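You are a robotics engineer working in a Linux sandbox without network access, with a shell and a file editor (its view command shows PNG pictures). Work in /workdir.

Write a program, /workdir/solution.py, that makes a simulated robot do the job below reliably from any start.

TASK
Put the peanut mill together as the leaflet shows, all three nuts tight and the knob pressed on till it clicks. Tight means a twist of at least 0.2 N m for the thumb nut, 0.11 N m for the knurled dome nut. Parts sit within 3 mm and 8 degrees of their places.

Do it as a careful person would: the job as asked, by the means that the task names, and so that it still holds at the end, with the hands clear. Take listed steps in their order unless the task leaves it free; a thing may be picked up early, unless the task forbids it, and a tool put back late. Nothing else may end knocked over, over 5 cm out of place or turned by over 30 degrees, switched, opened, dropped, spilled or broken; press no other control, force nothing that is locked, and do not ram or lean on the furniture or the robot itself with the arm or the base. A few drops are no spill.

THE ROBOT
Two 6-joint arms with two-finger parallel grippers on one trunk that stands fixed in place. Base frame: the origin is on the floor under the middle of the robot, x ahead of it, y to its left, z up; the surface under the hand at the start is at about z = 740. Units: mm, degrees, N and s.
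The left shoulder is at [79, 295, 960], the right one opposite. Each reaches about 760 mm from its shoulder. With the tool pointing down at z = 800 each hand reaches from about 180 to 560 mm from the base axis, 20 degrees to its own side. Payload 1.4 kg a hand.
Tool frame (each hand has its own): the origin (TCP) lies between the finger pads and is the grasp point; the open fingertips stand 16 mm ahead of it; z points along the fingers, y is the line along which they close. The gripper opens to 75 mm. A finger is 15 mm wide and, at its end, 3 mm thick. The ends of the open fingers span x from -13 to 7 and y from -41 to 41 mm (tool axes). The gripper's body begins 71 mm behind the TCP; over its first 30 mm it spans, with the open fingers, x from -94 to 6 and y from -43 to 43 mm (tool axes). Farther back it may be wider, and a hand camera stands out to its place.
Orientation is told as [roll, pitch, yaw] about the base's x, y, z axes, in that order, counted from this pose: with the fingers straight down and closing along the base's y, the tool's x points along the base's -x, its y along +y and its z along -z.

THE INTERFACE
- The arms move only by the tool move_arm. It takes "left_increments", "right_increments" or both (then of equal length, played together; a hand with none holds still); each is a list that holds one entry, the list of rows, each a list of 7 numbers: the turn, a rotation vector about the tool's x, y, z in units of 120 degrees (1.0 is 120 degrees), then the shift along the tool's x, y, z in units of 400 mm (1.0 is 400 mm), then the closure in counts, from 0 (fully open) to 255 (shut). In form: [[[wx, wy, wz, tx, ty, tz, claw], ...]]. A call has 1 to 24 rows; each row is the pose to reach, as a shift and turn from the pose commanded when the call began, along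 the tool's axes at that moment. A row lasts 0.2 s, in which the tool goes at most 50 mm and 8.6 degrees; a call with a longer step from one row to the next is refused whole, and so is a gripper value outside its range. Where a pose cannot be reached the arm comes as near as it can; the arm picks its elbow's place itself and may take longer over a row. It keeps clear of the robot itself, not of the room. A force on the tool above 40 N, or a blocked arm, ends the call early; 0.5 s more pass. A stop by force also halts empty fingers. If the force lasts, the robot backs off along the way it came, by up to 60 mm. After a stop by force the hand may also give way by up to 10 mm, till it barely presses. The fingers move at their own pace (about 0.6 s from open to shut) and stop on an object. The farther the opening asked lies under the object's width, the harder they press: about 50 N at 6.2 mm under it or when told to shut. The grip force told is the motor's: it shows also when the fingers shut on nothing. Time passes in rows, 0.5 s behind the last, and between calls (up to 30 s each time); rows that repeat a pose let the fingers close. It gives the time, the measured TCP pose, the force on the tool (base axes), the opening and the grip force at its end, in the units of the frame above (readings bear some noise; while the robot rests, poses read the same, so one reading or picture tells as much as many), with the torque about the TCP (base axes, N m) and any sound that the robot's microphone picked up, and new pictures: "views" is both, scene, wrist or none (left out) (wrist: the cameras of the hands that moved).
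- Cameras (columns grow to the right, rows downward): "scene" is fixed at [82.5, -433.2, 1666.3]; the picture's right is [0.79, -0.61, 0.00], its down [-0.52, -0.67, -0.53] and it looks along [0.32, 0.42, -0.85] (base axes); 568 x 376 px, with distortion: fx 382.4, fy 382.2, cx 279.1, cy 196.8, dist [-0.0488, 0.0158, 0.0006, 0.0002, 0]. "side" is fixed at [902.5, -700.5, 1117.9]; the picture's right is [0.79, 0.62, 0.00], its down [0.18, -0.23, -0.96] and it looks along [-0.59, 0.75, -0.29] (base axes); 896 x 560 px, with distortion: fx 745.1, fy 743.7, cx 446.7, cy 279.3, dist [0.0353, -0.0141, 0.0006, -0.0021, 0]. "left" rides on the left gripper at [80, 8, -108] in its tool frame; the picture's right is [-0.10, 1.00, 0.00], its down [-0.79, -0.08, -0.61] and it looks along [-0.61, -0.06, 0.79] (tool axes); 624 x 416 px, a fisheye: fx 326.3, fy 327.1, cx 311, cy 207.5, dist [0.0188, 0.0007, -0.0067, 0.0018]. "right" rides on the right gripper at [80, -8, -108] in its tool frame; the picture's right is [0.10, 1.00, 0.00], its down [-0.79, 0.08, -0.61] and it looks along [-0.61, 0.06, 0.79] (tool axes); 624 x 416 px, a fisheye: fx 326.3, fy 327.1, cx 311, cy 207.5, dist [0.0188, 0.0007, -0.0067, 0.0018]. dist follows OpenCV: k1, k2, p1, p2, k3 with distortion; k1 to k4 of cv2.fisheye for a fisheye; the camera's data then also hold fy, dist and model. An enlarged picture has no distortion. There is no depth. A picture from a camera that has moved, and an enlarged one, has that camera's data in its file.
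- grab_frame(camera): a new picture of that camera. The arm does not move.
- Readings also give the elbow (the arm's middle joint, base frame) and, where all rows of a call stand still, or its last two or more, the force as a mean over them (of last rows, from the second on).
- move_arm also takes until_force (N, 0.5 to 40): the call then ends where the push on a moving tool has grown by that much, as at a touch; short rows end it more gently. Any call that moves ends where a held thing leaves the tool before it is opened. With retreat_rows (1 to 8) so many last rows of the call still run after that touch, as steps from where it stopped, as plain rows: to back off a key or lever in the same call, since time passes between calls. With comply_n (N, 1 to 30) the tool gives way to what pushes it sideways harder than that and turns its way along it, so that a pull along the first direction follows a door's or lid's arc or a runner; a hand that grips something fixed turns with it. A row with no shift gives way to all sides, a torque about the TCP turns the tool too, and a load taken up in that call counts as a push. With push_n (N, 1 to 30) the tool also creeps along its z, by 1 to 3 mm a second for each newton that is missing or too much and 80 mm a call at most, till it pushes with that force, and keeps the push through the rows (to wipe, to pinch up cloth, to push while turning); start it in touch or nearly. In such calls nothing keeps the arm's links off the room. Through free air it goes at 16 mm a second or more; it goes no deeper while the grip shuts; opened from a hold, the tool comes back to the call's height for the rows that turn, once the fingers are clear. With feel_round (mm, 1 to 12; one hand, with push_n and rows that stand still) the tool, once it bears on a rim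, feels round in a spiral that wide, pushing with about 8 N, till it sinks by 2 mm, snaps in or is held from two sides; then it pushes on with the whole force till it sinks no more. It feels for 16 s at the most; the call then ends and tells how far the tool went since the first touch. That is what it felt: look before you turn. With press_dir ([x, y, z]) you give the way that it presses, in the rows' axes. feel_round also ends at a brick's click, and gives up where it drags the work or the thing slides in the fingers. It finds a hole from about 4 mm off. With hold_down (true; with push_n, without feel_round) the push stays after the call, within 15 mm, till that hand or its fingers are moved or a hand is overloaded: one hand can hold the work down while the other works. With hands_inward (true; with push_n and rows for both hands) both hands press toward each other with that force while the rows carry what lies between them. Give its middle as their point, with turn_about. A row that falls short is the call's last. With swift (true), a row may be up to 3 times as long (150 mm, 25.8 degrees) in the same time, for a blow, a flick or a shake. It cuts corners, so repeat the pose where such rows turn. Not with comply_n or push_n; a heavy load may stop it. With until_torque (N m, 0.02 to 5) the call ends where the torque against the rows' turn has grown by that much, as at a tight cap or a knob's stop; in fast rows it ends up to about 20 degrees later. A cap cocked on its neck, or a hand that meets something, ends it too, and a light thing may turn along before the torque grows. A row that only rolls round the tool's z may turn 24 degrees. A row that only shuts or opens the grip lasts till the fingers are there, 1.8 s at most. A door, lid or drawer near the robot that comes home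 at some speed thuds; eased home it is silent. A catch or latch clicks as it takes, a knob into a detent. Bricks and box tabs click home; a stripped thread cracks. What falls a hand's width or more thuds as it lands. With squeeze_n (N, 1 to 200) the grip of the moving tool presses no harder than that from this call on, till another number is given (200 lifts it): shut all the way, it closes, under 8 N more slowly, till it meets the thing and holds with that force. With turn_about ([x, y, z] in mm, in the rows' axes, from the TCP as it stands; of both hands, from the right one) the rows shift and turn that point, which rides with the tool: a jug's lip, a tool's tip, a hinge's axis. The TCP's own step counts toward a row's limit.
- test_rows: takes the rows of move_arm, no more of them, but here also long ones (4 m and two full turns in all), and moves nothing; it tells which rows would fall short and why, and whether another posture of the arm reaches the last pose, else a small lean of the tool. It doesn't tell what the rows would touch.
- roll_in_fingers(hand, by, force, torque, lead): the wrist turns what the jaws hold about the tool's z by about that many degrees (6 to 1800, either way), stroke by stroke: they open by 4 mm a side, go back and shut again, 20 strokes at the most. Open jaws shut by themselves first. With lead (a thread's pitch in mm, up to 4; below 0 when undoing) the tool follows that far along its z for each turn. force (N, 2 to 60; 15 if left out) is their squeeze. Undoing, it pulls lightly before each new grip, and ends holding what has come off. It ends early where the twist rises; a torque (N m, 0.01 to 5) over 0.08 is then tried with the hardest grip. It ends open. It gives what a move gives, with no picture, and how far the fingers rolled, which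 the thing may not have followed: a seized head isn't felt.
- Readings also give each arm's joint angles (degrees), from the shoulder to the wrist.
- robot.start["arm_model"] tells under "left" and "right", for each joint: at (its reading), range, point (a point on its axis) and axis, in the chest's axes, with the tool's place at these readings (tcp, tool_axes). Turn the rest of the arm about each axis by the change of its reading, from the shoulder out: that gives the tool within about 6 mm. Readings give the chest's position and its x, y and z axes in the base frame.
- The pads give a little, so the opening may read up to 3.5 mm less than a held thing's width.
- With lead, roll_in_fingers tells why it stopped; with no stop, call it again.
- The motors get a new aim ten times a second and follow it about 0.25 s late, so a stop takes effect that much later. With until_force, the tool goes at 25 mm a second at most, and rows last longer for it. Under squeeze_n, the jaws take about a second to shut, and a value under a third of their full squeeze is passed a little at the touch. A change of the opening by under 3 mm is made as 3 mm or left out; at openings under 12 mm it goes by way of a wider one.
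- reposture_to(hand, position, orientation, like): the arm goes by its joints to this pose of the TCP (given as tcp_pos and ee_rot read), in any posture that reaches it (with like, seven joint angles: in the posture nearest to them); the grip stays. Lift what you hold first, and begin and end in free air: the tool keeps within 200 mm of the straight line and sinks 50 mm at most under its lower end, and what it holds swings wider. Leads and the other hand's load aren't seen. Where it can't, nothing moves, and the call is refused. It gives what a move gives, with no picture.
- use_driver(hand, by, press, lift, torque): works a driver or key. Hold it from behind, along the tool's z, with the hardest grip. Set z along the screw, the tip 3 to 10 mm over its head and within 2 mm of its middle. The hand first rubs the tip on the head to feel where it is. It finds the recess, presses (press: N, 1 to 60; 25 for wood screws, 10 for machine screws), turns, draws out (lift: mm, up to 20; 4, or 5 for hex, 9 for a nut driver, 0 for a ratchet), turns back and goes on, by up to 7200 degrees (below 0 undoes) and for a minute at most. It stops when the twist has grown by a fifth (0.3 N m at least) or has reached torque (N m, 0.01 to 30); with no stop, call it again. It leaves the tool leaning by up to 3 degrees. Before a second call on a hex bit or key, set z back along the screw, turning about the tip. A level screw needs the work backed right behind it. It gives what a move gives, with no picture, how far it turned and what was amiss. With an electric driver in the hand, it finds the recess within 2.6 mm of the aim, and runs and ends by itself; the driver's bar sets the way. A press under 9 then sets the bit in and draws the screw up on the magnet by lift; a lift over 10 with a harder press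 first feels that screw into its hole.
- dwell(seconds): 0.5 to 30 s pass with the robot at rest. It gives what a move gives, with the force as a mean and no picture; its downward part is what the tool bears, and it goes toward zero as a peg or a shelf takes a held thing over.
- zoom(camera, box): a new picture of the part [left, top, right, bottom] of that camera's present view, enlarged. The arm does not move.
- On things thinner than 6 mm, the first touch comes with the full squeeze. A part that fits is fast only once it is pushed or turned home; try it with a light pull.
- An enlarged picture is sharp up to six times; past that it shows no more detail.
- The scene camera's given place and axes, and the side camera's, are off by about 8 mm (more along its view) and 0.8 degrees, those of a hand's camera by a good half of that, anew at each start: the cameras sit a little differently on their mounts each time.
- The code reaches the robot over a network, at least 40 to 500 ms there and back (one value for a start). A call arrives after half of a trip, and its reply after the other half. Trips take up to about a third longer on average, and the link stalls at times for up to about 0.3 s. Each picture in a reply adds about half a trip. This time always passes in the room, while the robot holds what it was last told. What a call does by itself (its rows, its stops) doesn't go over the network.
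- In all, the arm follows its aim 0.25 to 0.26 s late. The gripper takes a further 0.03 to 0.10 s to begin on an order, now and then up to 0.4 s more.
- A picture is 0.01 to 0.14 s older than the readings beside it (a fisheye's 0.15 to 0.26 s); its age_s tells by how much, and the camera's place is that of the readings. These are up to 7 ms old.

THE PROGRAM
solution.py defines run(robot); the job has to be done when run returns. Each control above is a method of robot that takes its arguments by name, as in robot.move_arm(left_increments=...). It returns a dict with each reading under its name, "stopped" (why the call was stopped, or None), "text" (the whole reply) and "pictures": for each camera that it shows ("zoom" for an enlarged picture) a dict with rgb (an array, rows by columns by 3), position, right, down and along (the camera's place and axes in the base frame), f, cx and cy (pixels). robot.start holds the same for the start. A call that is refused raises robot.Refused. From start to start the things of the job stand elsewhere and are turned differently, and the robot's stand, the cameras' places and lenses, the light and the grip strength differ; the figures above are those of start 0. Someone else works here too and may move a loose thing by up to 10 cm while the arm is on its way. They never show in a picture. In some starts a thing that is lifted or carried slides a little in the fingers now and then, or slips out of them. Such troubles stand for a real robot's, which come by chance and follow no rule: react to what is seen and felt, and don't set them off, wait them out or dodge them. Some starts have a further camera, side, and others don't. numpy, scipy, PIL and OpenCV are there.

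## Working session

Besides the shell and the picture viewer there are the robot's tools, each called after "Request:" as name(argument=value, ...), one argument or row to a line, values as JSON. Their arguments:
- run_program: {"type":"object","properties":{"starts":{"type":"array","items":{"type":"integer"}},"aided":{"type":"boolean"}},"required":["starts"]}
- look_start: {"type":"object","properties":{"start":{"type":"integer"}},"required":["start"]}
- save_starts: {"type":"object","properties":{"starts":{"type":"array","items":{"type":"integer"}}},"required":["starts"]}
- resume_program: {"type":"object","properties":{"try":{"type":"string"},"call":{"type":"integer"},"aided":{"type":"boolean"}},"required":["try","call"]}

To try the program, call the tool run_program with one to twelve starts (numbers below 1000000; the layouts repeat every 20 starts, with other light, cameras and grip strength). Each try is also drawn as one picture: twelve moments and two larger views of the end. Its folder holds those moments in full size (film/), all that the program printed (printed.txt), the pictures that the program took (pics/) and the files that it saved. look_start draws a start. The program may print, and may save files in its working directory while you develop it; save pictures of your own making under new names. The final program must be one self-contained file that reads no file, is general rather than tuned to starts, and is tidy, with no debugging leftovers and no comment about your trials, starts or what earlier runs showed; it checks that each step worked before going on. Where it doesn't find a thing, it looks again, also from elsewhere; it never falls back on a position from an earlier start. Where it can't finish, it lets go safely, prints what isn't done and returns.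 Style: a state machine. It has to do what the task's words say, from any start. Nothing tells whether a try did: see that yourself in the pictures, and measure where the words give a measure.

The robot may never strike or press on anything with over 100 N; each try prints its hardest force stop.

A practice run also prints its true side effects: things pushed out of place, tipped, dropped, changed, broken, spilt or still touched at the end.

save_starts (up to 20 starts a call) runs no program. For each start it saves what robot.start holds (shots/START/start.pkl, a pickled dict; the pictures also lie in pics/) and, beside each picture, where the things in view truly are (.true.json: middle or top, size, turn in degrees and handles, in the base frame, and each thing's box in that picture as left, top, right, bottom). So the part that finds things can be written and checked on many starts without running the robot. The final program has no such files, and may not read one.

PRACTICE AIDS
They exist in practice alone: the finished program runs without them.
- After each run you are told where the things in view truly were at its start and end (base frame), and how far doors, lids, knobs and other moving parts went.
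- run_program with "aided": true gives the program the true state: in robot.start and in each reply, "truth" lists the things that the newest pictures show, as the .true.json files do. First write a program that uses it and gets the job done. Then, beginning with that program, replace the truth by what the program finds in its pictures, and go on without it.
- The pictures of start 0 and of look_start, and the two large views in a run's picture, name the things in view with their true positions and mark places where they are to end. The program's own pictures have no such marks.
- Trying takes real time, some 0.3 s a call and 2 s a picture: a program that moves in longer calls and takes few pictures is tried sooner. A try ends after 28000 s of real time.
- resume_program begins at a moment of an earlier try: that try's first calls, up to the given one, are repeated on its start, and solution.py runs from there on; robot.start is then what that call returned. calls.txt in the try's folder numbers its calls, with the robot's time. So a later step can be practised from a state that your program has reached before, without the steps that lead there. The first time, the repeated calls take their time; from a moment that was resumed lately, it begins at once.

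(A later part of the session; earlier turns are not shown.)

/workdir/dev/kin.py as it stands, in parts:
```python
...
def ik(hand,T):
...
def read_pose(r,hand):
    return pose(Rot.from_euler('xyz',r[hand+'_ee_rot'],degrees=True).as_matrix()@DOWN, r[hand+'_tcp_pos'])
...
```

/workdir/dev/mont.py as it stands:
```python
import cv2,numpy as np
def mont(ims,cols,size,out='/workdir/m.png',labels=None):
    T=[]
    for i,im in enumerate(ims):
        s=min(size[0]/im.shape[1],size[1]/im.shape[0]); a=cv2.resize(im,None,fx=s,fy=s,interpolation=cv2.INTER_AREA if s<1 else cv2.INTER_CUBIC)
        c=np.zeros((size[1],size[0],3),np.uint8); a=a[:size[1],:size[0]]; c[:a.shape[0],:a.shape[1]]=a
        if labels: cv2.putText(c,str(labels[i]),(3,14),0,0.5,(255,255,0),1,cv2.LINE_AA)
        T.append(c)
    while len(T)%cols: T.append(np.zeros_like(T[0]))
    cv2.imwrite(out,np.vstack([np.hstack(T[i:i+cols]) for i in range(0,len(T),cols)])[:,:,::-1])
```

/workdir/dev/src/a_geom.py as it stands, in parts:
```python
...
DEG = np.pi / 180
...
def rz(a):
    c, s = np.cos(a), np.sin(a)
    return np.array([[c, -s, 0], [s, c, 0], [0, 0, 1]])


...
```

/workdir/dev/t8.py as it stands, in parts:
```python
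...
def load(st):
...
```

View /workdir/runs/011_start9/m2.jpg

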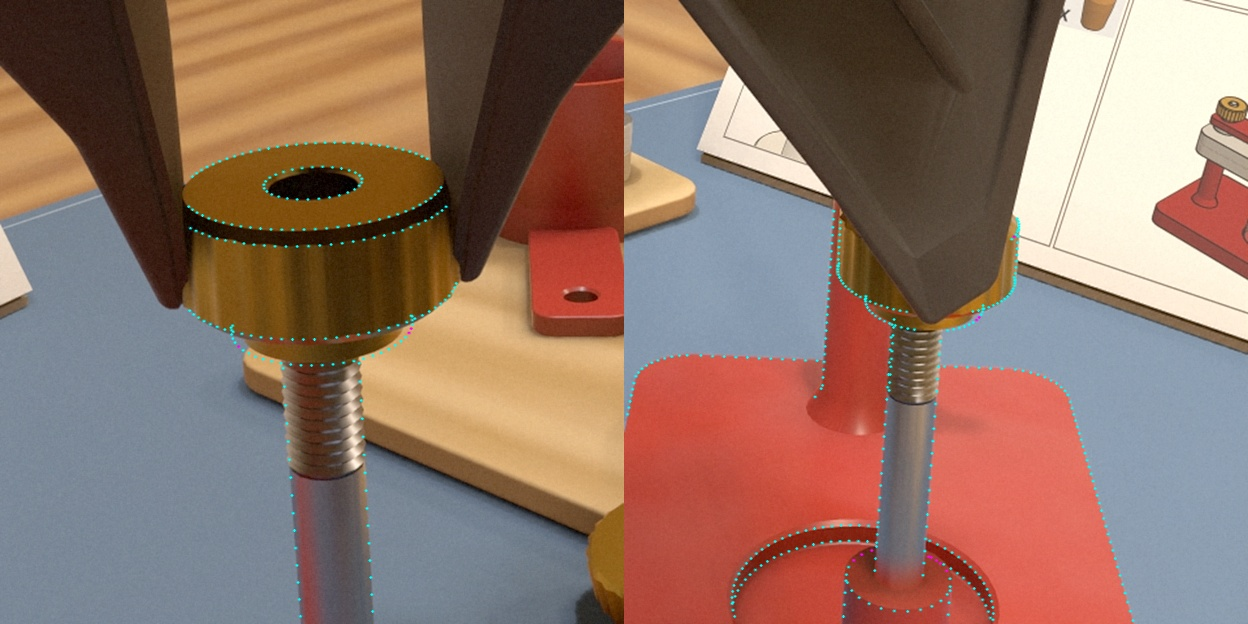

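```bash
cd /workdir && cat runs/011_start9/printed.txt | tail -32 | cut -c1-260; ls pics; ls runs/002_start1 runs/003_start10 runs/004_start13 | head -60
```

```text
  res [-0.3   0.11 -0.2 ] [-0.76  0.   -0.4 ]
  res [-0.02 -0.07 -0.04] [ 0.17 -1.39  0.39]
  res [ 0.02 -0.16  0.17] [-0.12  1.28 -0.34]
  res [ 0.23  0.04 -0.08] [-0.16 -0.43 -0.22]
  res [ 0.06  0.13 -0.05] [-0.21  0.13  0.22]
  res [-0.24 -0.06  0.06] [-0.24  0.71  0.02]
  res [-0.22 -0.36  0.05] [ 1.09 -1.51 -0.41]
  res [ 0.11 -0.08 -0.06] [ 0.49 -0.39  0.14]
[ 0.21 -0.4 ] [ 5.78  2.   -2.88] [ 0.21  0.34 -0.25  2.09  0.02 -2.74  0.27 -0.11  0.77]
[-0.17 -0.38] [-8.25 -0.62  1.87] [-0.46  0.09 -0.05 -2.12 -2.   -2.26  0.34  0.13  0.57]
clear 2.9999999999998863 0.8742629149993097
seen [-1.21  0.81 -2.51] 0.9877476036688282
lifted 61 nut_l [519.0, 187.0, 798.0] yaw -179.0 tilt 1 z [790.0, 806.0] open 25.1 F [ 0.1  0.3 -1.8]
m0 67 rel [ 3.61  0.45 14.94] axis [-0.6  -0.69] 0.92 0.89 S [571.77 -29.01 739.28] [522.0, -80.0, 879.0] yaw 155.0 tilt 0 z [872.0, 887.0] F [-5.6  5.1 -0.3]
m1 75 rel [-1.35  0.19  1.35] axis [0.37 0.08] 0.95 0.95 S [572.18 -28.54 739.75] [519.0, -83.0, 866.0] yaw 155.0 tilt 1 z [858.0, 874.0] F [ 0.4  0.8 -1.3]
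0 [1.66 0.26 1.37] [ 5.8 -3.5  1.2]
-2 [ 0.78 -0.34 -0.05] [-3.   3.2 -0.5]
-4 [-0.75 -0.22 -1.05] [-7.2  6.5 -1.1]
-7 [-0.85 -0.03 -3.95] [-2.5  1.5  1.5]
-10 [-0.46  0.19 -7.52] [ 6.3 -6.1  3.1]
m2 88 rel [-0.3  -0.88 -2.16] axis [0.09 0.4 ] 0.95 0.96 S [572.19 -28.6  739.28] [521.0, -83.0, 863.0] yaw 155.0 tilt 0 z [855.0, 870.0] F [ 6.3 -6.1  3.1]
  stroke 867.5 [-10.3   7.   -1. ] [-0.11, -0.08, 0.0] []
  stroke 866.6 [-7.7  4.3 -1.8] [-0.12, -0.2, 0.08] []
  stroke 872.5 [-2.8  2.8 -1. ] [-0.01, -0.02, -0.03] ['left hand out of reach, approached as far as the arm can: row 11 (row 11: the arm would meet the other arm; short by 1.0 mm and 9.0 degrees)']
    r=getattr(s.r,k)(**kw); s.n+=1; s.take(r)
           ~~~~~~~~~~~~^^
Refused: row 1 steps farther than a row can; nothing moved

runs/002_start1:
pics

runs/003_start10:
calls.txt
film
film.png
pics
printed.txt
solution.py

runs/004_start13:
calls.txt
film
film.png
pics
printed.txt
solution.py
```

```bash
cd /workdir
cat > dev/lay.py <<'E'
import json,glob,numpy as np
NAMES={'mill stand':'stand','catch cup':'cup','mill deck':'deck','burr ring':'ring','burr shaft':'shaft','feed auger':'auger','seal ring':'seal','mill hopper':'hopper','hopper lid':'lid','crank spacer':'spacer','mill crank':'crank','thumb nut':'nut','knurled dome nut':'dome','crank knob':'knob','burr board':'board_l','crank board':'board_r'}
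def lay(n):
    seen={(t['name'],tuple(t['centre'])):t for f in glob.glob(f'/workdir/shots/{n}/pics/*.true.json') for t in json.load(open(f))['things']}
    D={}
    for t in seen.values():
        k=NAMES.get(t['name'],t['name'])
        if k=='nut': k='nut_l' if t['centre'][1]>max(u['centre'][1] for u in seen.values() if u['name']=='burr board')-300 else 'nut_r'
        D[k]=t
    return D
if __name__=='__main__':
  for n in range(20):
    D=lay(n); s=D['stand']; c=np.array(s['centre'][:2]); d=lambda k,sg:int(np.hypot(D[k]['centre'][0]-60,D[k]['centre'][1]-300*sg)) if k in D else -1
    print(n,'stand',c,int((s['yaw']+90)%180-90),'L',d('stand',1),'R',d('stand',-1),'| bl',D['board_l']['centre'][:2],int(D['board_l']['yaw']),'br',D['board_r']['centre'][:2] if 'board_r' in D else '', '| far L',{k:d(k,1) for k in('cup','deck')},'R',{k:d(k,-1) for k in('hopper','dome','knob')})
E
python3 dev/lay.py
```

```text
0 stand [440.  -6.] 48 L 487 R 480 | bl [460.0, 325.0] -90 br  | far L {'cup': 389, 'deck': 500} R {'hopper': 497, 'dome': 373, 'knob': 348}
1 stand [482.  93.] 46 L 470 R 576 | bl [510.0, 375.0] -90 br  | far L {'cup': 499, 'deck': 555} R {'hopper': 552, 'dome': 557, 'knob': 502}Traceback (most recent call last):
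  File "/workdir/dev/lay.py", line 13, in <module>
    D=lay(n); s=D['stand']; c=np.array(s['centre'][:2]); d=lambda k,sg:int(np.hypot(D[k]['centre'][0]-60,D[k]['centre'][1]-300*sg)) if k in D else -1
  File "/workdir/dev/lay.py", line 8, in lay
    if k=='nut': k='nut_l' if t['centre'][1]>max(u['centre'][1] for u in seen.values() if u['name']=='burr board')-300 else 'nut_r'
                                             ~~~^^^^^^^^^^^^^^^^^^^^^^^^^^^^^^^^^^^^^^^^^^^^^^^^^^^^^^^^^^^^^^^^^^
ValueError: max() iterable argument is empty
```

```bash
cd /workdir && python3 - <<'E'
import re
s=open('dev/lay.py').read()
s=s.replace("max(u['centre'][1] for u in seen.values() if u['name']=='burr board')-300","max(u['centre'][1] for u in seen.values() if u['name']=='mill stand')")
s=s.replace("""'| bl',D['board_l']['centre'][:2],int(D['board_l']['yaw']),'br',D['board_r']['centre'][:2] if 'board_r' in D else '', ""","""'| shaft',D['shaft']['centre'][:2] if 'shaft' in D else '',""")
open('dev/lay.py','w').write(s)
E
python3 dev/lay.py
```

```text
0 stand [440.  -6.] 48 L 487 R 480 | shaft [480.0, 320.0] | far L {'cup': 389, 'deck': 500} R {'hopper': 497, 'dome': 373, 'knob': 348}
1 stand [482.  93.] 46 L 470 R 576 | shaft [530.0, 370.0] | far L {'cup': 499, 'deck': 555} R {'hopper': 552, 'dome': 557, 'knob': 502}
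2 stand [587. -16.] 83 L 614 R 598 | shaft [630.0, 270.0] | far L {'cup': 489, 'deck': 666} R {'hopper': 694, 'dome': 578, 'knob': 501}
3 stand [ 430. -149.] 85 L 581 R 399 | shaft [480.0, 170.0] | far L {'cup': 393, 'deck': 515} R {'hopper': 512, 'dome': 472, 'knob': 596}
4 stand [ 523. -158.] -15 L 651 R 484 | shaft [530.0, 170.0] | far L {'cup': 343, 'deck': 564} R {'hopper': 599, 'dome': 477, 'knob': 579}
5 stand [578.  -9.] -4 L 603 R 594 | shaft [580.0, 270.0] | far L {'cup': 505, 'deck': 626} R {'hopper': 597, 'dome': 516, 'knob': 482}
6 stand [478. -16.] -19 L 524 R 505 | shaft [530.0, 270.0] | far L {'cup': 565, 'deck': 550} R {'hopper': 581, 'dome': 481, 'knob': 567}
7 stand [ 530. -101.] 34 L 617 R 510 | shaft [480.0, 220.0] | far L {'cup': 370, 'deck': 542} R {'hopper': 528, 'dome': 442, 'knob': 444}
8 stand [483. -91.] -65 L 576 R 471 | shaft [530.0, 170.0] | far L {'cup': 533, 'deck': 564} R {'hopper': 570, 'dome': 551, 'knob': 491}
9 stand [573. -28.] 46 L 608 R 580 | shaft [580.0, 270.0] | far L {'cup': 522, 'deck': 600} R {'hopper': 631, 'dome': 496, 'knob': 516}
10 stand [530.  18.] -59 L 548 R 567 | shaft [580.0, 270.0] | far L {'cup': 536, 'deck': 600} R {'hopper': 611, 'dome': 498, 'knob': 476}
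11 stand [608. -84.] -1 L 669 R 589 | shaft [580.0, 270.0] | far L {'cup': 459, 'deck': 607} R {'hopper': 610, 'dome': 621, 'knob': 495}
12 stand [618.  27.] 84 L 621 R 646 | shaft [580.0, 270.0] | far L {'cup': 478, 'deck': 645} R {'hopper': 623, 'dome': 619, 'knob': 430}
13 stand [427.  -1.] -16 L 474 R 473 | shaft [477.0, 324.0] | far L {'cup': 388, 'deck': 504} R {'hopper': 497, 'dome': 389, 'knob': 387}
14 stand [ 474. -214.] 4 L 659 R 422 | shaft [480.0, 170.0] | far L {'cup': 387, 'deck': 530} R {'hopper': 512, 'dome': 437, 'knob': 450}
15 stand [566.  26.] -2 L 575 R 601 | shaft [580.0, 320.0] | far L {'cup': 407, 'deck': 600} R {'hopper': 615, 'dome': 614, 'knob': 547}
16 stand [607.  11.] -30 L 618 R 629 | shaft [580.0, 270.0] | far L {'cup': 411, 'deck': 599} R {'hopper': 647, 'dome': 535, 'knob': 518}
17 stand [636. -50.] 46 L 674 R 627 | shaft [580.0, 270.0] | far L {'cup': 524, 'deck': 600} R {'hopper': 636, 'dome': 547, 'knob': 489}
18 stand [545. -33.] -31 L 588 R 553 | shaft [580.0, 270.0] | far L {'cup': 554, 'deck': 600} R {'hopper': 625, 'dome': 441, 'knob': 504}
19 stand [549. -51.] -19 L 601 R 548 | shaft [525.0, 268.0] | far L {'cup': 451, 'deck': 555} R {'hopper': 598, 'dome': 511, 'knob': 504}
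```

```bash
cd /workdir && cat dev/t11.py; ls runs/009_start9 runs/010_start9; tail -30 runs/009_start9/solution.py; python3 dev/t11.py 2>&1 | head -70; python3 -c "
import pickle
S=pickle.load(open('shots/1/start.pkl','rb'))
for j in S['arm_model']['left']['joints'] if 'joints' in S['arm_model']['left'] else [S['arm_model']['left']]: print(j)"
```

```text
from t8 import *
for run in ['008_start5','008_start8','008_start9','008_start16','008_start19','008_start12']:
    L=pickle.load(open(f'/workdir/runs/{run}/log.pkl','rb')); S0=pickle.load(open(f'/workdir/shots/{run[9:]}/start.pkl','rb'))
    for h in ('left','right'):
        M=[m for m in L if m['kind']=='move' and m['hand']==h]
        T0=kin.read_pose(S0,h); X=T0@inv(pose(kin.DOWN,T0[:3,3]))
        qc=np.array([kin.ik(h,X@m['cmd']) for m in M]); qr=np.array([kin.ik(h,kin.read_pose(m['r'],h)) for m in M]); lag=(qc-qr)/DEG
        tau=np.array([torques(h,q) for q in qr]); d=np.diff(qc,axis=0)/DEG; out=[]
        for j in range(6):
            k=np.flatnonzero(abs(d[:,j])>2)+1; A=np.c_[np.sign(d[k-1,j]),np.ones(len(k))]
            if len(k)>2: c=np.linalg.lstsq(A,lag[k,j],rcond=None)[0]; out.append('%.2f %+.2f (%.2f)'%(*c,np.std(lag[k,j]-A@c)))
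        print(run[-6:],h[0],S0[h+'_ee_rot'],' | '.join(out))
L=pickle.load(open(f'/workdir/runs/007_start2/log.pkl','rb'));h='right'
M=[m for m in L if m['kind']=='move' and m['hand']==h]
qc=np.array([kin.ik(h,m['cmd']) for m in M]); qr=np.array([kin.ik(h,kin.read_pose(m['r'],h)) for m in M])
for i in range(4,len(M)): print((qc[i]-qc[4])/DEG,(qr[i]-qc[4])/DEG,M[i]['r'][h+'_contact_force'])
print(M[-1]['r']['text']); print({k:v for k,v in M[-1]['r'].items() if k not in('text','truth')})
runs/009_start9:
calls.txt
film
film.png
log.pkl
pics
printed.txt
solution.py

runs/010_start9:
calls.log
film
film.png
pics
printed.txt
solution.py
import sys; sys.path.insert(0,'/workdir/dev')
from exp import *
def run(robot):
    R=Rob(robot); h='right'
    R.goq('left',tool((330,380,960),0,5))
    P=np.array([480,-100,950.]); T=lambda d:tool(P+d,25,35)
    R.goq(h,T(0))
    def show(tag,r=None):
        r=r or R.r; print(tag,round(r['time_s'],1),np.array(r[h+'_tcp_pos'])-P,r[h+'_ee_rot'],r[h+'_contact_force'],r['chest position'])
    show('arrive')
    for i in range(4): show(' dwell',robot.dwell(seconds=0.5))
    for i in range(6): R.rows(h,[T(0)]); show('zero')
    for d in ([0,1,0],[0,2,0],[0,3,0],[0,3,-3],[0,3,-6],[0,3,-9],[0,3,-12],[2,3,-12],[4,3,-12],[4,3,-32]):
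        R.rows(h,[T(d)]); show(str(d))
        for i in range(2): show(' dwell',robot.dwell(seconds=0.5))
    show(' dwell',robot.dwell(seconds=5))
    rng=np.random.default_rng(0); q=ik(h,R.cmd[h])
    for i in range(120):
        j=i//20; q[j]+=np.radians(0.2)*(1 if (i%20)<5 or (i%20)>=15 else -1)
        R.rows(h,[fk(h,q)])
    R.save()
start5 l [0.9, -0.1, 0.0] 0.11 +0.00 (0.05) | 0.35 -0.01 (0.29) | 0.33 +0.06 (0.51) | 0.15 -0.03 (0.39) | 0.28 -0.05 (0.11) | 0.15 +0.04 (0.15)
start5 r [-0.8, -0.1, -0.1] 0.05 +0.01 (0.08) | 0.36 -0.02 (0.23) | 0.33 -0.17 (0.47) | 0.21 +0.11 (0.34) | 0.14 -0.02 (0.13) | 0.11 -0.03 (0.11)
start8 l [-0.2, 0.3, -0.2] 0.06 -0.08 (0.15) | 0.32 -0.08 (0.21) | 0.28 +0.06 (0.35) | -0.03 -0.05 (0.25) | 0.20 -0.06 (0.14) | 0.20 -0.15 (0.13)
start8 r [0.1, 0.3, -0.1] 0.16 +0.00 (0.13) | 0.20 -0.03 (0.29) | -0.01 +0.06 (0.66) | -0.01 -0.04 (0.41) | 0.14 +0.04 (0.12) | 0.16 +0.02 (0.14)
start9 l [0.7, 0.0, 0.0] 0.09 -0.04 (0.09) | 0.35 -0.13 (0.28) | 0.17 +0.12 (0.47) | 0.23 -0.07 (0.29) | 0.27 -0.06 (0.13) | 0.20 -0.03 (0.15)
start9 r [-0.8, 0.0, -0.2] 0.01 -0.01 (0.11) | 0.38 +0.09 (0.27) | 0.18 -0.26 (0.44) | 0.10 +0.18 (0.30) | 0.15 -0.02 (0.12) | 0.12 +0.03 (0.17)
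tart16 l [0.7, -0.1, 0.1] 0.05 -0.01 (0.12) | 0.38 +0.08 (0.40) | 0.32 -0.25 (0.56) | 0.12 +0.13 (0.37) | 0.09 +0.02 (0.12) | 0.17 +0.05 (0.15)
tart16 r [-0.8, 0.0, -0.1] 0.10 -0.01 (0.16) | 0.36 +0.04 (0.28) | 0.27 -0.15 (0.44) | 0.19 +0.04 (0.30) | 0.14 -0.00 (0.17) | 0.16 -0.00 (0.15)
tart19 l [0.5, 0.2, 0.0] 0.09 +0.06 (0.08) | 0.40 +0.09 (0.31) | 0.38 -0.21 (0.53) | 0.26 +0.16 (0.38) | 0.18 +0.06 (0.15) | 0.14 -0.00 (0.14)
tart19 r [-0.8, 0.0, -0.1] 0.09 -0.04 (0.14) | 0.37 +0.13 (0.27) | 0.40 -0.24 (0.48) | 0.19 +0.13 (0.34) | 0.16 +0.03 (0.13) | 0.11 -0.04 (0.17)
tart12 l [0.7, 0.0, 0.1] 0.02 +0.14 (0.17) | 0.32 +0.18 (0.39) | 0.25 -0.42 (0.56) | 0.13 +0.27 (0.27) | 0.19 +0.07 (0.14) | 0.10 +0.05 (0.19)
tart12 r [-0.5, 0.4, 0.1] 0.12 -0.01 (0.17) | 0.16 -0.06 (0.21) | 0.04 -0.08 (0.45) | 0.15 +0.05 (0.27) | 0.15 -0.01 (0.16) | 0.14 -0.00 (0.18)
[0. 0. 0. 0. 0. 0.] [ 0.56 -0.36 -0.11  0.06  0.2   0.06] [3.6, -4.8, 1.9]
[ 89.75  25.34 -14.66 -33.76   0.58   1.93] [ 90.12  25.43 -14.64 -33.49   1.3    2.1 ] [-1.2, -1.3, 0.6]
[ 97.23  27.45 -15.88 -36.57   0.63   2.09] [ 97.52  27.59 -15.84 -35.94   1.26   2.01] [-7.1, -5.2, -1.3]
[ 97.23  27.55 -16.03 -36.52   0.63   2.09] [ 97.51  27.59 -15.91 -35.87   1.16   2.  ] [-1.1, -0.7, 0.2]
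[ 97.23  27.64 -16.19 -36.46   0.63   2.09] [ 97.6   27.79 -16.23 -35.96   1.25   1.99] [3.6, 2.5, 1.1]
[ 97.23  27.74 -16.34 -36.4    0.63   2.09] [ 97.4   27.92 -16.23 -35.98   1.15   1.99] [-0.5, -0.5, -0.4]
[ 97.23  27.84 -16.49 -36.35   0.63   2.09] [ 97.39  28.05 -16.2  -36.15   1.15   1.99] [-3.5, -2.5, -0.2]
[ 97.22  27.93 -16.64 -36.29   0.63   2.09] [ 97.54  28.07 -16.27 -36.1    1.18   2.03] [-1.1, -0.7, 0.9]
[ 97.22  28.03 -16.8  -36.24   0.63   2.09] [ 97.47  28.22 -16.53 -36.08   1.13   1.96] [-1.8, -0.7, -0.9]
[ 97.22  27.93 -16.64 -36.29   0.63   2.09] [ 97.47  28.22 -16.53 -36.08   1.13   1.96] [-1.5, -1.3, -1.2]
[ 97.23  27.84 -16.49 -36.35   0.63   2.09] [ 97.47  28.21 -16.33 -36.48   1.14   1.97] [-4.7, -3.2, 0.6]
[ 97.23  27.74 -16.34 -36.4    0.63   2.09] [ 97.49  28.23 -16.44 -36.38   1.15   1.98] [-0.4, -0.1, -0.1]
[ 97.23  27.64 -16.19 -36.46   0.63   2.09] [ 97.64  28.22 -16.46 -36.36   1.28   2.02] [3.9, 2.6, 1.1]
[ 97.23  27.55 -16.03 -36.52   0.63   2.09] [ 97.52  28.2  -16.34 -36.46   1.11   1.93] [0.4, 0.5, 0.1]
[ 97.23  27.45 -15.88 -36.57   0.63   2.09] [ 97.48  28.18 -16.16 -36.52   1.14   1.97] [1.7, 1.2, 0.8]
[ 97.23  27.35 -15.73 -36.63   0.63   2.09] [ 97.5   28.07 -15.56 -36.81   1.15   1.99] [1.1, 1.3, 0.1]
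[ 97.23  27.26 -15.58 -36.68   0.63   2.09] [ 97.5   28.07 -15.55 -36.83   1.15   1.99] [1.1, 0.7, 0.8]
[ 97.23  27.16 -15.43 -36.74   0.63   2.09] [ 97.45  27.94 -15.37 -36.77   1.12   1.95] [1.8, 0.3, 0.5]
[ 97.28  27.16 -15.43 -36.73   0.66   2.14] [ 97.45  27.94 -15.35 -36.79   1.12   1.95] [1.4, 0.0, -0.1]
[ 97.33  27.16 -15.43 -36.73   0.69   2.18] [ 97.45  27.94 -15.35 -36.79   1.12   1.95] [1.2, 1.0, -0.5]
[ 97.38  27.17 -15.43 -36.73   0.72   2.22] [ 97.56  27.94 -15.33 -36.81   1.29   2.04] [-1.1, -0.6, -0.6]
[ 97.43  27.17 -15.44 -36.73   0.75   2.26] [ 97.57  27.92 -15.31 -36.8    1.13   1.96] [0.3, -0.9, -0.8]
[ 97.48  27.17 -15.44 -36.73   0.77   2.3 ] [ 97.67  27.93 -15.2  -37.02   1.19   2.05] [2.7, 1.8, 0.6]
[ 97.53  27.17 -15.44 -36.73   0.8    2.34] [ 97.66  28.01 -15.34 -36.86   1.19   2.04] [1.0, 0.3, -0.1]
[ 97.48  27.17 -15.44 -36.73   0.77   2.3 ] [ 97.62  28.   -15.34 -36.87   1.16   2.01] [1.8, 0.8, 0.5]
[ 97.43  27.17 -15.44 -36.73   0.75   2.26] [ 97.63  28.01 -15.34 -36.86   1.22   2.1 ] [1.0, 1.1, 0.0]
[ 97.38  27.17 -15.43 -36.73   0.72   2.22] [ 97.59  27.94 -15.32 -36.81   1.2    2.07] [1.3, 0.3, -0.3]
[ 97.33  27.16 -15.43 -36.73   0.69   2.18] [ 97.37  27.89 -15.2  -36.98   1.14   1.97] [-1.0, 0.0, -2.6]
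[ 97.28  27.16 -15.43 -36.73   0.66   2.14] [ 97.46  27.86 -15.1  -37.07   1.13   1.96] [-0.4, 0.8, -0.8]
[ 97.23  27.16 -15.43 -36.74   0.63   2.09] [ 97.47  27.85 -15.08 -37.07   1.19   2.05] [0.2, -0.2, -0.1]
[ 97.18  27.16 -15.43 -36.74   0.6    2.05] [ 97.47  27.85 -15.09 -37.05   1.19   2.05] [0.2, 0.3, -0.9]
[ 97.13  27.16 -15.43 -36.74   0.57   2.01] [ 97.43  27.86 -15.11 -37.05   1.17   2.02] [-0.2, 0.1, -0.5]
[ 97.08  27.16 -15.42 -36.74   0.54   1.97] [ 97.43  27.86 -15.11 -37.05   1.17   2.02] [-0.3, 0.0, -0.7]
time_s: 68.8
left_tcp_pos: [200.4, 558.9, 1000.1]
left_ee_rot: [0.4, -10.6, 59.8]
left_contact_force: [0.4, 0.5, 0.3]
left_moment: [0.0, 0.0, -0.03]
left_opening: 75.0
left_grasp_force: 0.0
left_joint angles: [-61.2, 4.8, 0.0, 94.2, 70.4, 90.1, -1.4]
left_elbow: [80.0, 337.0, 1222.9]
right_tcp_pos: [478.4, -0.9, 922.6]
right_ee_rot: [-0.6, -34.3, 35.3]
right_contact_force: [-0.3, 0.0, -0.7]
right_moment: [0.01, -0.01, -0.01]
right_opening: 75.0
right_grasp_force: 0.1
right_joint angles: [35.8, 33.5, 0.0, 78.1, 34.2, 90.9, 0.4]
right_elbow: [193.9, -203.0, 1179.9]
right joints allow a turn about the tool's z of: [120.0, -120.0]
chest position: [0.1, 0.0, 960.0]
chest axes: [[1.0, 0.0, 0.0], [0.0, 1.0, 0.0], [0.0, 0.0, 1.0]]
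{'stopped': None, 'time_s': 68.8, 'left_tcp_pos': [200.4, 558.9, 1000.1], 'left_ee_rot': [0.4, -10.6, 59.8], 'left_contact_force': [0.4, 0.5, 0.3], 'left_moment': [0.0, 0.0, -0.03], 'left_opening': 75.0, 'left_grasp_force': 0.0, 'left_joint angles': [-61.2, 4.8, 0.0, 94.2, 70.4, 90.1, -1.4], 'left_elbow': [80.0, 337.0, 1222.9], 'right_tcp_pos': [478.4, -0.9, 922.6], 'right_ee_rot': [-0.6, -34.3, 35.3], 'right_contact_force': [-0.3, 0.0, -0.7], 'right_moment': [0.01, -0.01, -0.01], 'right_opening': 75.0, 'right_grasp_force': 0.1, 'right_joint angles': [35.8, 33.5, 0.0, 78.1, 34.2, 90.9, 0.4], 'right_elbow': [193.9, -203.0, 1179.9], "right joints allow a turn about the tool's z of": [120.0, -120.0], 'chest position': [0.1, 0.0, 960.0], 'chest axes': [[1.0, 0.0, 0.0], [0.0, 1.0, 0.0], [0.0, 0.0, 1.0]]}
{'at': [15.51, 12.54, 0.0, 86.98, 80.43, 89.76, 15.48], 'range': [[-148.0, 173.0], [-88.0, 118.0], [0.0, 0.0], [2.0, 175.0], [-88.0, 88.0], [2.0, 178.0], [-118.0, 118.0]], 'point': [[60.0, 300.0, -40.9], [79.3, 294.6, 0.0], [79.3, 294.6, 0.0], [134.5, 279.3, 257.7], [376.9, 212.1, 276.4], [415.0, 201.5, 202.4], [377.0, 211.9, 167.1]], 'axis': [[0.0, 0.0, -1.0], [0.2673, 0.9636, 0.0], [0.0, 0.0, 0.0], [0.2673, 0.9636, 0.0], [0.2673, 0.9636, 0.0], [0.9636, -0.2673, 0.0009], [0.0002, 0.0043, 1.0]], 'slides': [False, False, False, False, False, False, False], 'tcp': [332.9, 211.4, 36.1], 'tool_axes': [[-1.0, 0.0004, 0.0002], [0.0004, 1.0, -0.0043], [-0.0002, -0.0043, -1.0]]}
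```

```bash
cd /workdir && cut -c1-110 runs/009_start9/printed.txt | head -44; cat > dev/t12.py <<'E'
from lib import *
L=pickle.load(open('/workdir/runs/009_start9/log.pkl','rb')); h='right'
M=[m for m in L if m['kind']=='move' and m['hand']==h][-121:]
qc=np.array([kin.ik(h,m['cmd']) for m in M])/DEG; qr=np.array([kin.ik(h,kin.read_pose(m['r'],h)) for m in M])/DEG
pc=np.array([m['cmd'][:3,3] for m in M]); pr=np.array([m['r'][h+'_tcp_pos'] for m in M]); A=rz(25*DEG)
im=np.full((900,1250,3),255,np.uint8)
for j in range(9):
    a,b=((qc-qc[0])[:,j]*36,(qr-qr.mean(0))[:,j]*36) if j<6 else (((pc-pc[0])@A)[:,j-6]*5,((pr-pr.mean(0))@A)[:,j-6]*5)
    for v,c in((a,(200,0,0)),(b,(0,0,255))): cv2.polylines(im,[np.c_[np.arange(121)*10+10,50+100*j-v].astype(np.int32)],False,c,1,cv2.LINE_AA)
cv2.imwrite('/workdir/m.png',im)
E
cd dev && python3 t12.py
```

```text
arrive 5.6 [ 0.1 -0.3  0.7] [0.0, -34.9, 25.2] [5.4, 2.2, 0.9] [-0.1, 0.1, 959.9]
 dwell 7.0 [ 0.9 -0.4  0.9] [0.1, -35.1, 25.1] [0.0, 0.4, 0.5] [-0.1, 0.1, 959.9]
 dwell 8.3 [ 0.9 -0.4  0.9] [0.1, -35.1, 25.1] [0.4, 0.0, 0.3] [-0.1, 0.1, 959.9]
 dwell 9.7 [ 0.9 -0.4  0.8] [0.0, -35.1, 25.1] [-0.1, 0.3, 0.0] [-0.1, 0.1, 959.9]
 dwell 11.0 [ 0.9 -0.4  0.8] [0.0, -35.1, 25.1] [0.0, -0.5, 0.0] [-0.1, 0.1, 959.9]
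zero 12.1 [ 0.9 -0.4  0.8] [0.0, -35.0, 25.1] [0.1, -0.7, 0.4] [-0.1, 0.1, 959.9]
zero 13.1 [ 0.9 -0.4  0.8] [0.0, -35.0, 25.1] [0.5, -0.7, 0.0] [-0.1, 0.1, 959.9]
zero 14.1 [ 0.9 -0.4  0.8] [0.0, -35.0, 25.1] [1.2, -0.6, 0.2] [-0.1, 0.1, 959.9]
zero 15.3 [ 0.9 -0.4  0.7] [0.0, -35.0, 25.1] [0.2, 0.1, 0.4] [-0.1, 0.1, 959.9]
zero 16.3 [ 0.9 -0.4  0.7] [0.0, -35.0, 25.1] [0.2, 0.6, 1.0] [-0.1, 0.1, 959.9]
zero 17.4 [ 0.8 -0.4  0.7] [0.0, -35.0, 25.1] [0.0, 0.9, -0.1] [-0.1, 0.1, 959.9]
[0, 1, 0] 18.4 [0.4 0.5 0.5] [0.0, -35.0, 25.2] [-1.4, -0.1, -0.3] [-0.1, 0.1, 959.9]
 dwell 19.8 [0.4 0.5 0.5] [0.0, -35.0, 25.2] [-0.4, -0.7, -0.5] [-0.1, 0.1, 959.9]
 dwell 21.2 [0.4 0.5 0.5] [0.0, -35.0, 25.2] [-0.5, -1.0, 0.3] [-0.1, 0.1, 959.9]
[0, 2, 0] 22.2 [0.2 0.9 0.6] [0.0, -35.0, 25.2] [-0.3, -0.6, -0.4] [-0.1, 0.1, 959.9]
 dwell 23.6 [0.2 0.9 0.5] [0.0, -35.0, 25.2] [-1.1, -0.5, -0.4] [-0.1, 0.1, 959.9]
 dwell 25.0 [0.2 0.9 0.6] [0.0, -35.0, 25.2] [0.0, -0.8, -0.4] [-0.1, 0.1, 959.9]
[0, 3, 0] 26.0 [0.  1.5 0.6] [-0.1, -35.1, 25.3] [0.0, -1.2, 0.2] [-0.1, 0.1, 959.9]
 dwell 27.4 [0.  1.5 0.6] [-0.1, -35.1, 25.3] [-0.4, -0.7, -0.2] [-0.1, 0.1, 959.9]
 dwell 28.7 [0.  1.6 0.6] [-0.1, -35.1, 25.3] [-0.3, -0.4, 0.5] [-0.1, 0.1, 959.9]
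[0, 3, -3] 29.8 [0.6 2.2 0.2] [0.0, -35.3, 25.3] [0.6, 0.1, 0.4] [-0.1, 0.1, 959.9]
 dwell 31.1 [0.5 2.3 0.2] [0.0, -35.3, 25.3] [-0.4, -0.4, -0.1] [-0.1, 0.1, 959.9]
 dwell 32.5 [0.5 2.3 0.1] [0.0, -35.3, 25.3] [-0.2, -0.5, 1.3] [-0.1, 0.1, 959.9]
[0, 3, -6] 33.5 [ 0.1  2.4 -2.7] [-0.1, -35.3, 25.3] [1.7, 0.4, 1.8] [-0.1, 0.1, 959.9]
 dwell 34.8 [ 0.2  2.2 -2.8] [0.0, -35.3, 25.3] [0.1, -0.2, 1.4] [-0.1, 0.1, 959.9]
 dwell 36.2 [ 0.2  2.2 -2.9] [0.0, -35.3, 25.3] [0.8, -0.8, 1.7] [-0.1, 0.1, 959.9]
[0, 3, -9] 37.2 [ 0.  2. -5.] [0.0, -35.3, 25.3] [0.3, 0.6, 0.9] [-0.1, 0.1, 959.9]
 dwell 38.5 [ 0.  2. -5.] [0.0, -35.3, 25.3] [0.5, 0.0, 1.1] [-0.1, 0.1, 959.9]
 dwell 39.8 [ 0.   2.  -5.1] [0.0, -35.3, 25.3] [0.3, -0.5, 1.3] [-0.1, 0.1, 959.9]
[0, 3, -12] 40.9 [ 0.4  2.5 -8.6] [-0.1, -35.3, 25.3] [2.1, 1.7, 1.9] [-0.1, 0.1, 959.9]
 dwell 42.2 [ 0.3  2.7 -8.8] [-0.1, -35.3, 25.3] [-0.4, 0.2, 0.2] [-0.1, 0.1, 959.9]
 dwell 43.6 [ 0.2  2.7 -8.8] [-0.1, -35.2, 25.3] [0.7, 0.2, 1.2] [-0.1, 0.1, 959.9]
[2, 3, -12] 44.7 [  0.8   2.6 -11.2] [0.0, -35.0, 25.2] [-1.5, -0.9, 0.3] [-0.1, 0.1, 959.9]
 dwell 46.1 [  0.8   2.6 -11.1] [-0.1, -35.0, 25.2] [-2.2, -0.5, -1.2] [-0.1, 0.1, 959.9]
 dwell 47.4 [  0.8   2.6 -11.1] [-0.1, -35.0, 25.2] [-0.6, 0.1, 0.3] [-0.1, 0.1, 959.9]
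[4, 3, -12] 48.5 [  2.9   3.2 -12.4] [-0.1, -35.0, 25.2] [-1.5, -0.5, -0.3] [-0.1, 0.1, 959.9]
 dwell 49.8 [  2.9   3.  -12.3] [-0.1, -35.0, 25.2] [-0.5, 0.0, 0.0] [-0.1, 0.1, 959.9]
 dwell 51.1 [  3.    3.  -12.3] [-0.1, -35.0, 25.2] [-0.7, -0.2, -0.8] [-0.1, 0.1, 959.9]
[4, 3, -32] 52.1 [  3.4   2.9 -28.5] [0.0, -35.2, 25.1] [-0.3, 1.2, 1.0] [-0.1, 0.1, 959.9]
 dwell 53.5 [  3.4   3.4 -28.5] [-0.1, -35.3, 25.2] [0.1, 0.5, 0.7] [-0.1, 0.1, 959.9]
 dwell 54.8 [  3.4   3.4 -28.6] [-0.1, -35.3, 25.2] [-0.6, 0.0, -0.2] [-0.1, 0.1, 959.9]
 dwell 60.6 [  3.3   3.3 -28.8] [-0.1, -35.3, 25.2] [0.0, 0.0, 0.6] [-0.1, 0.1, 959.9]
```

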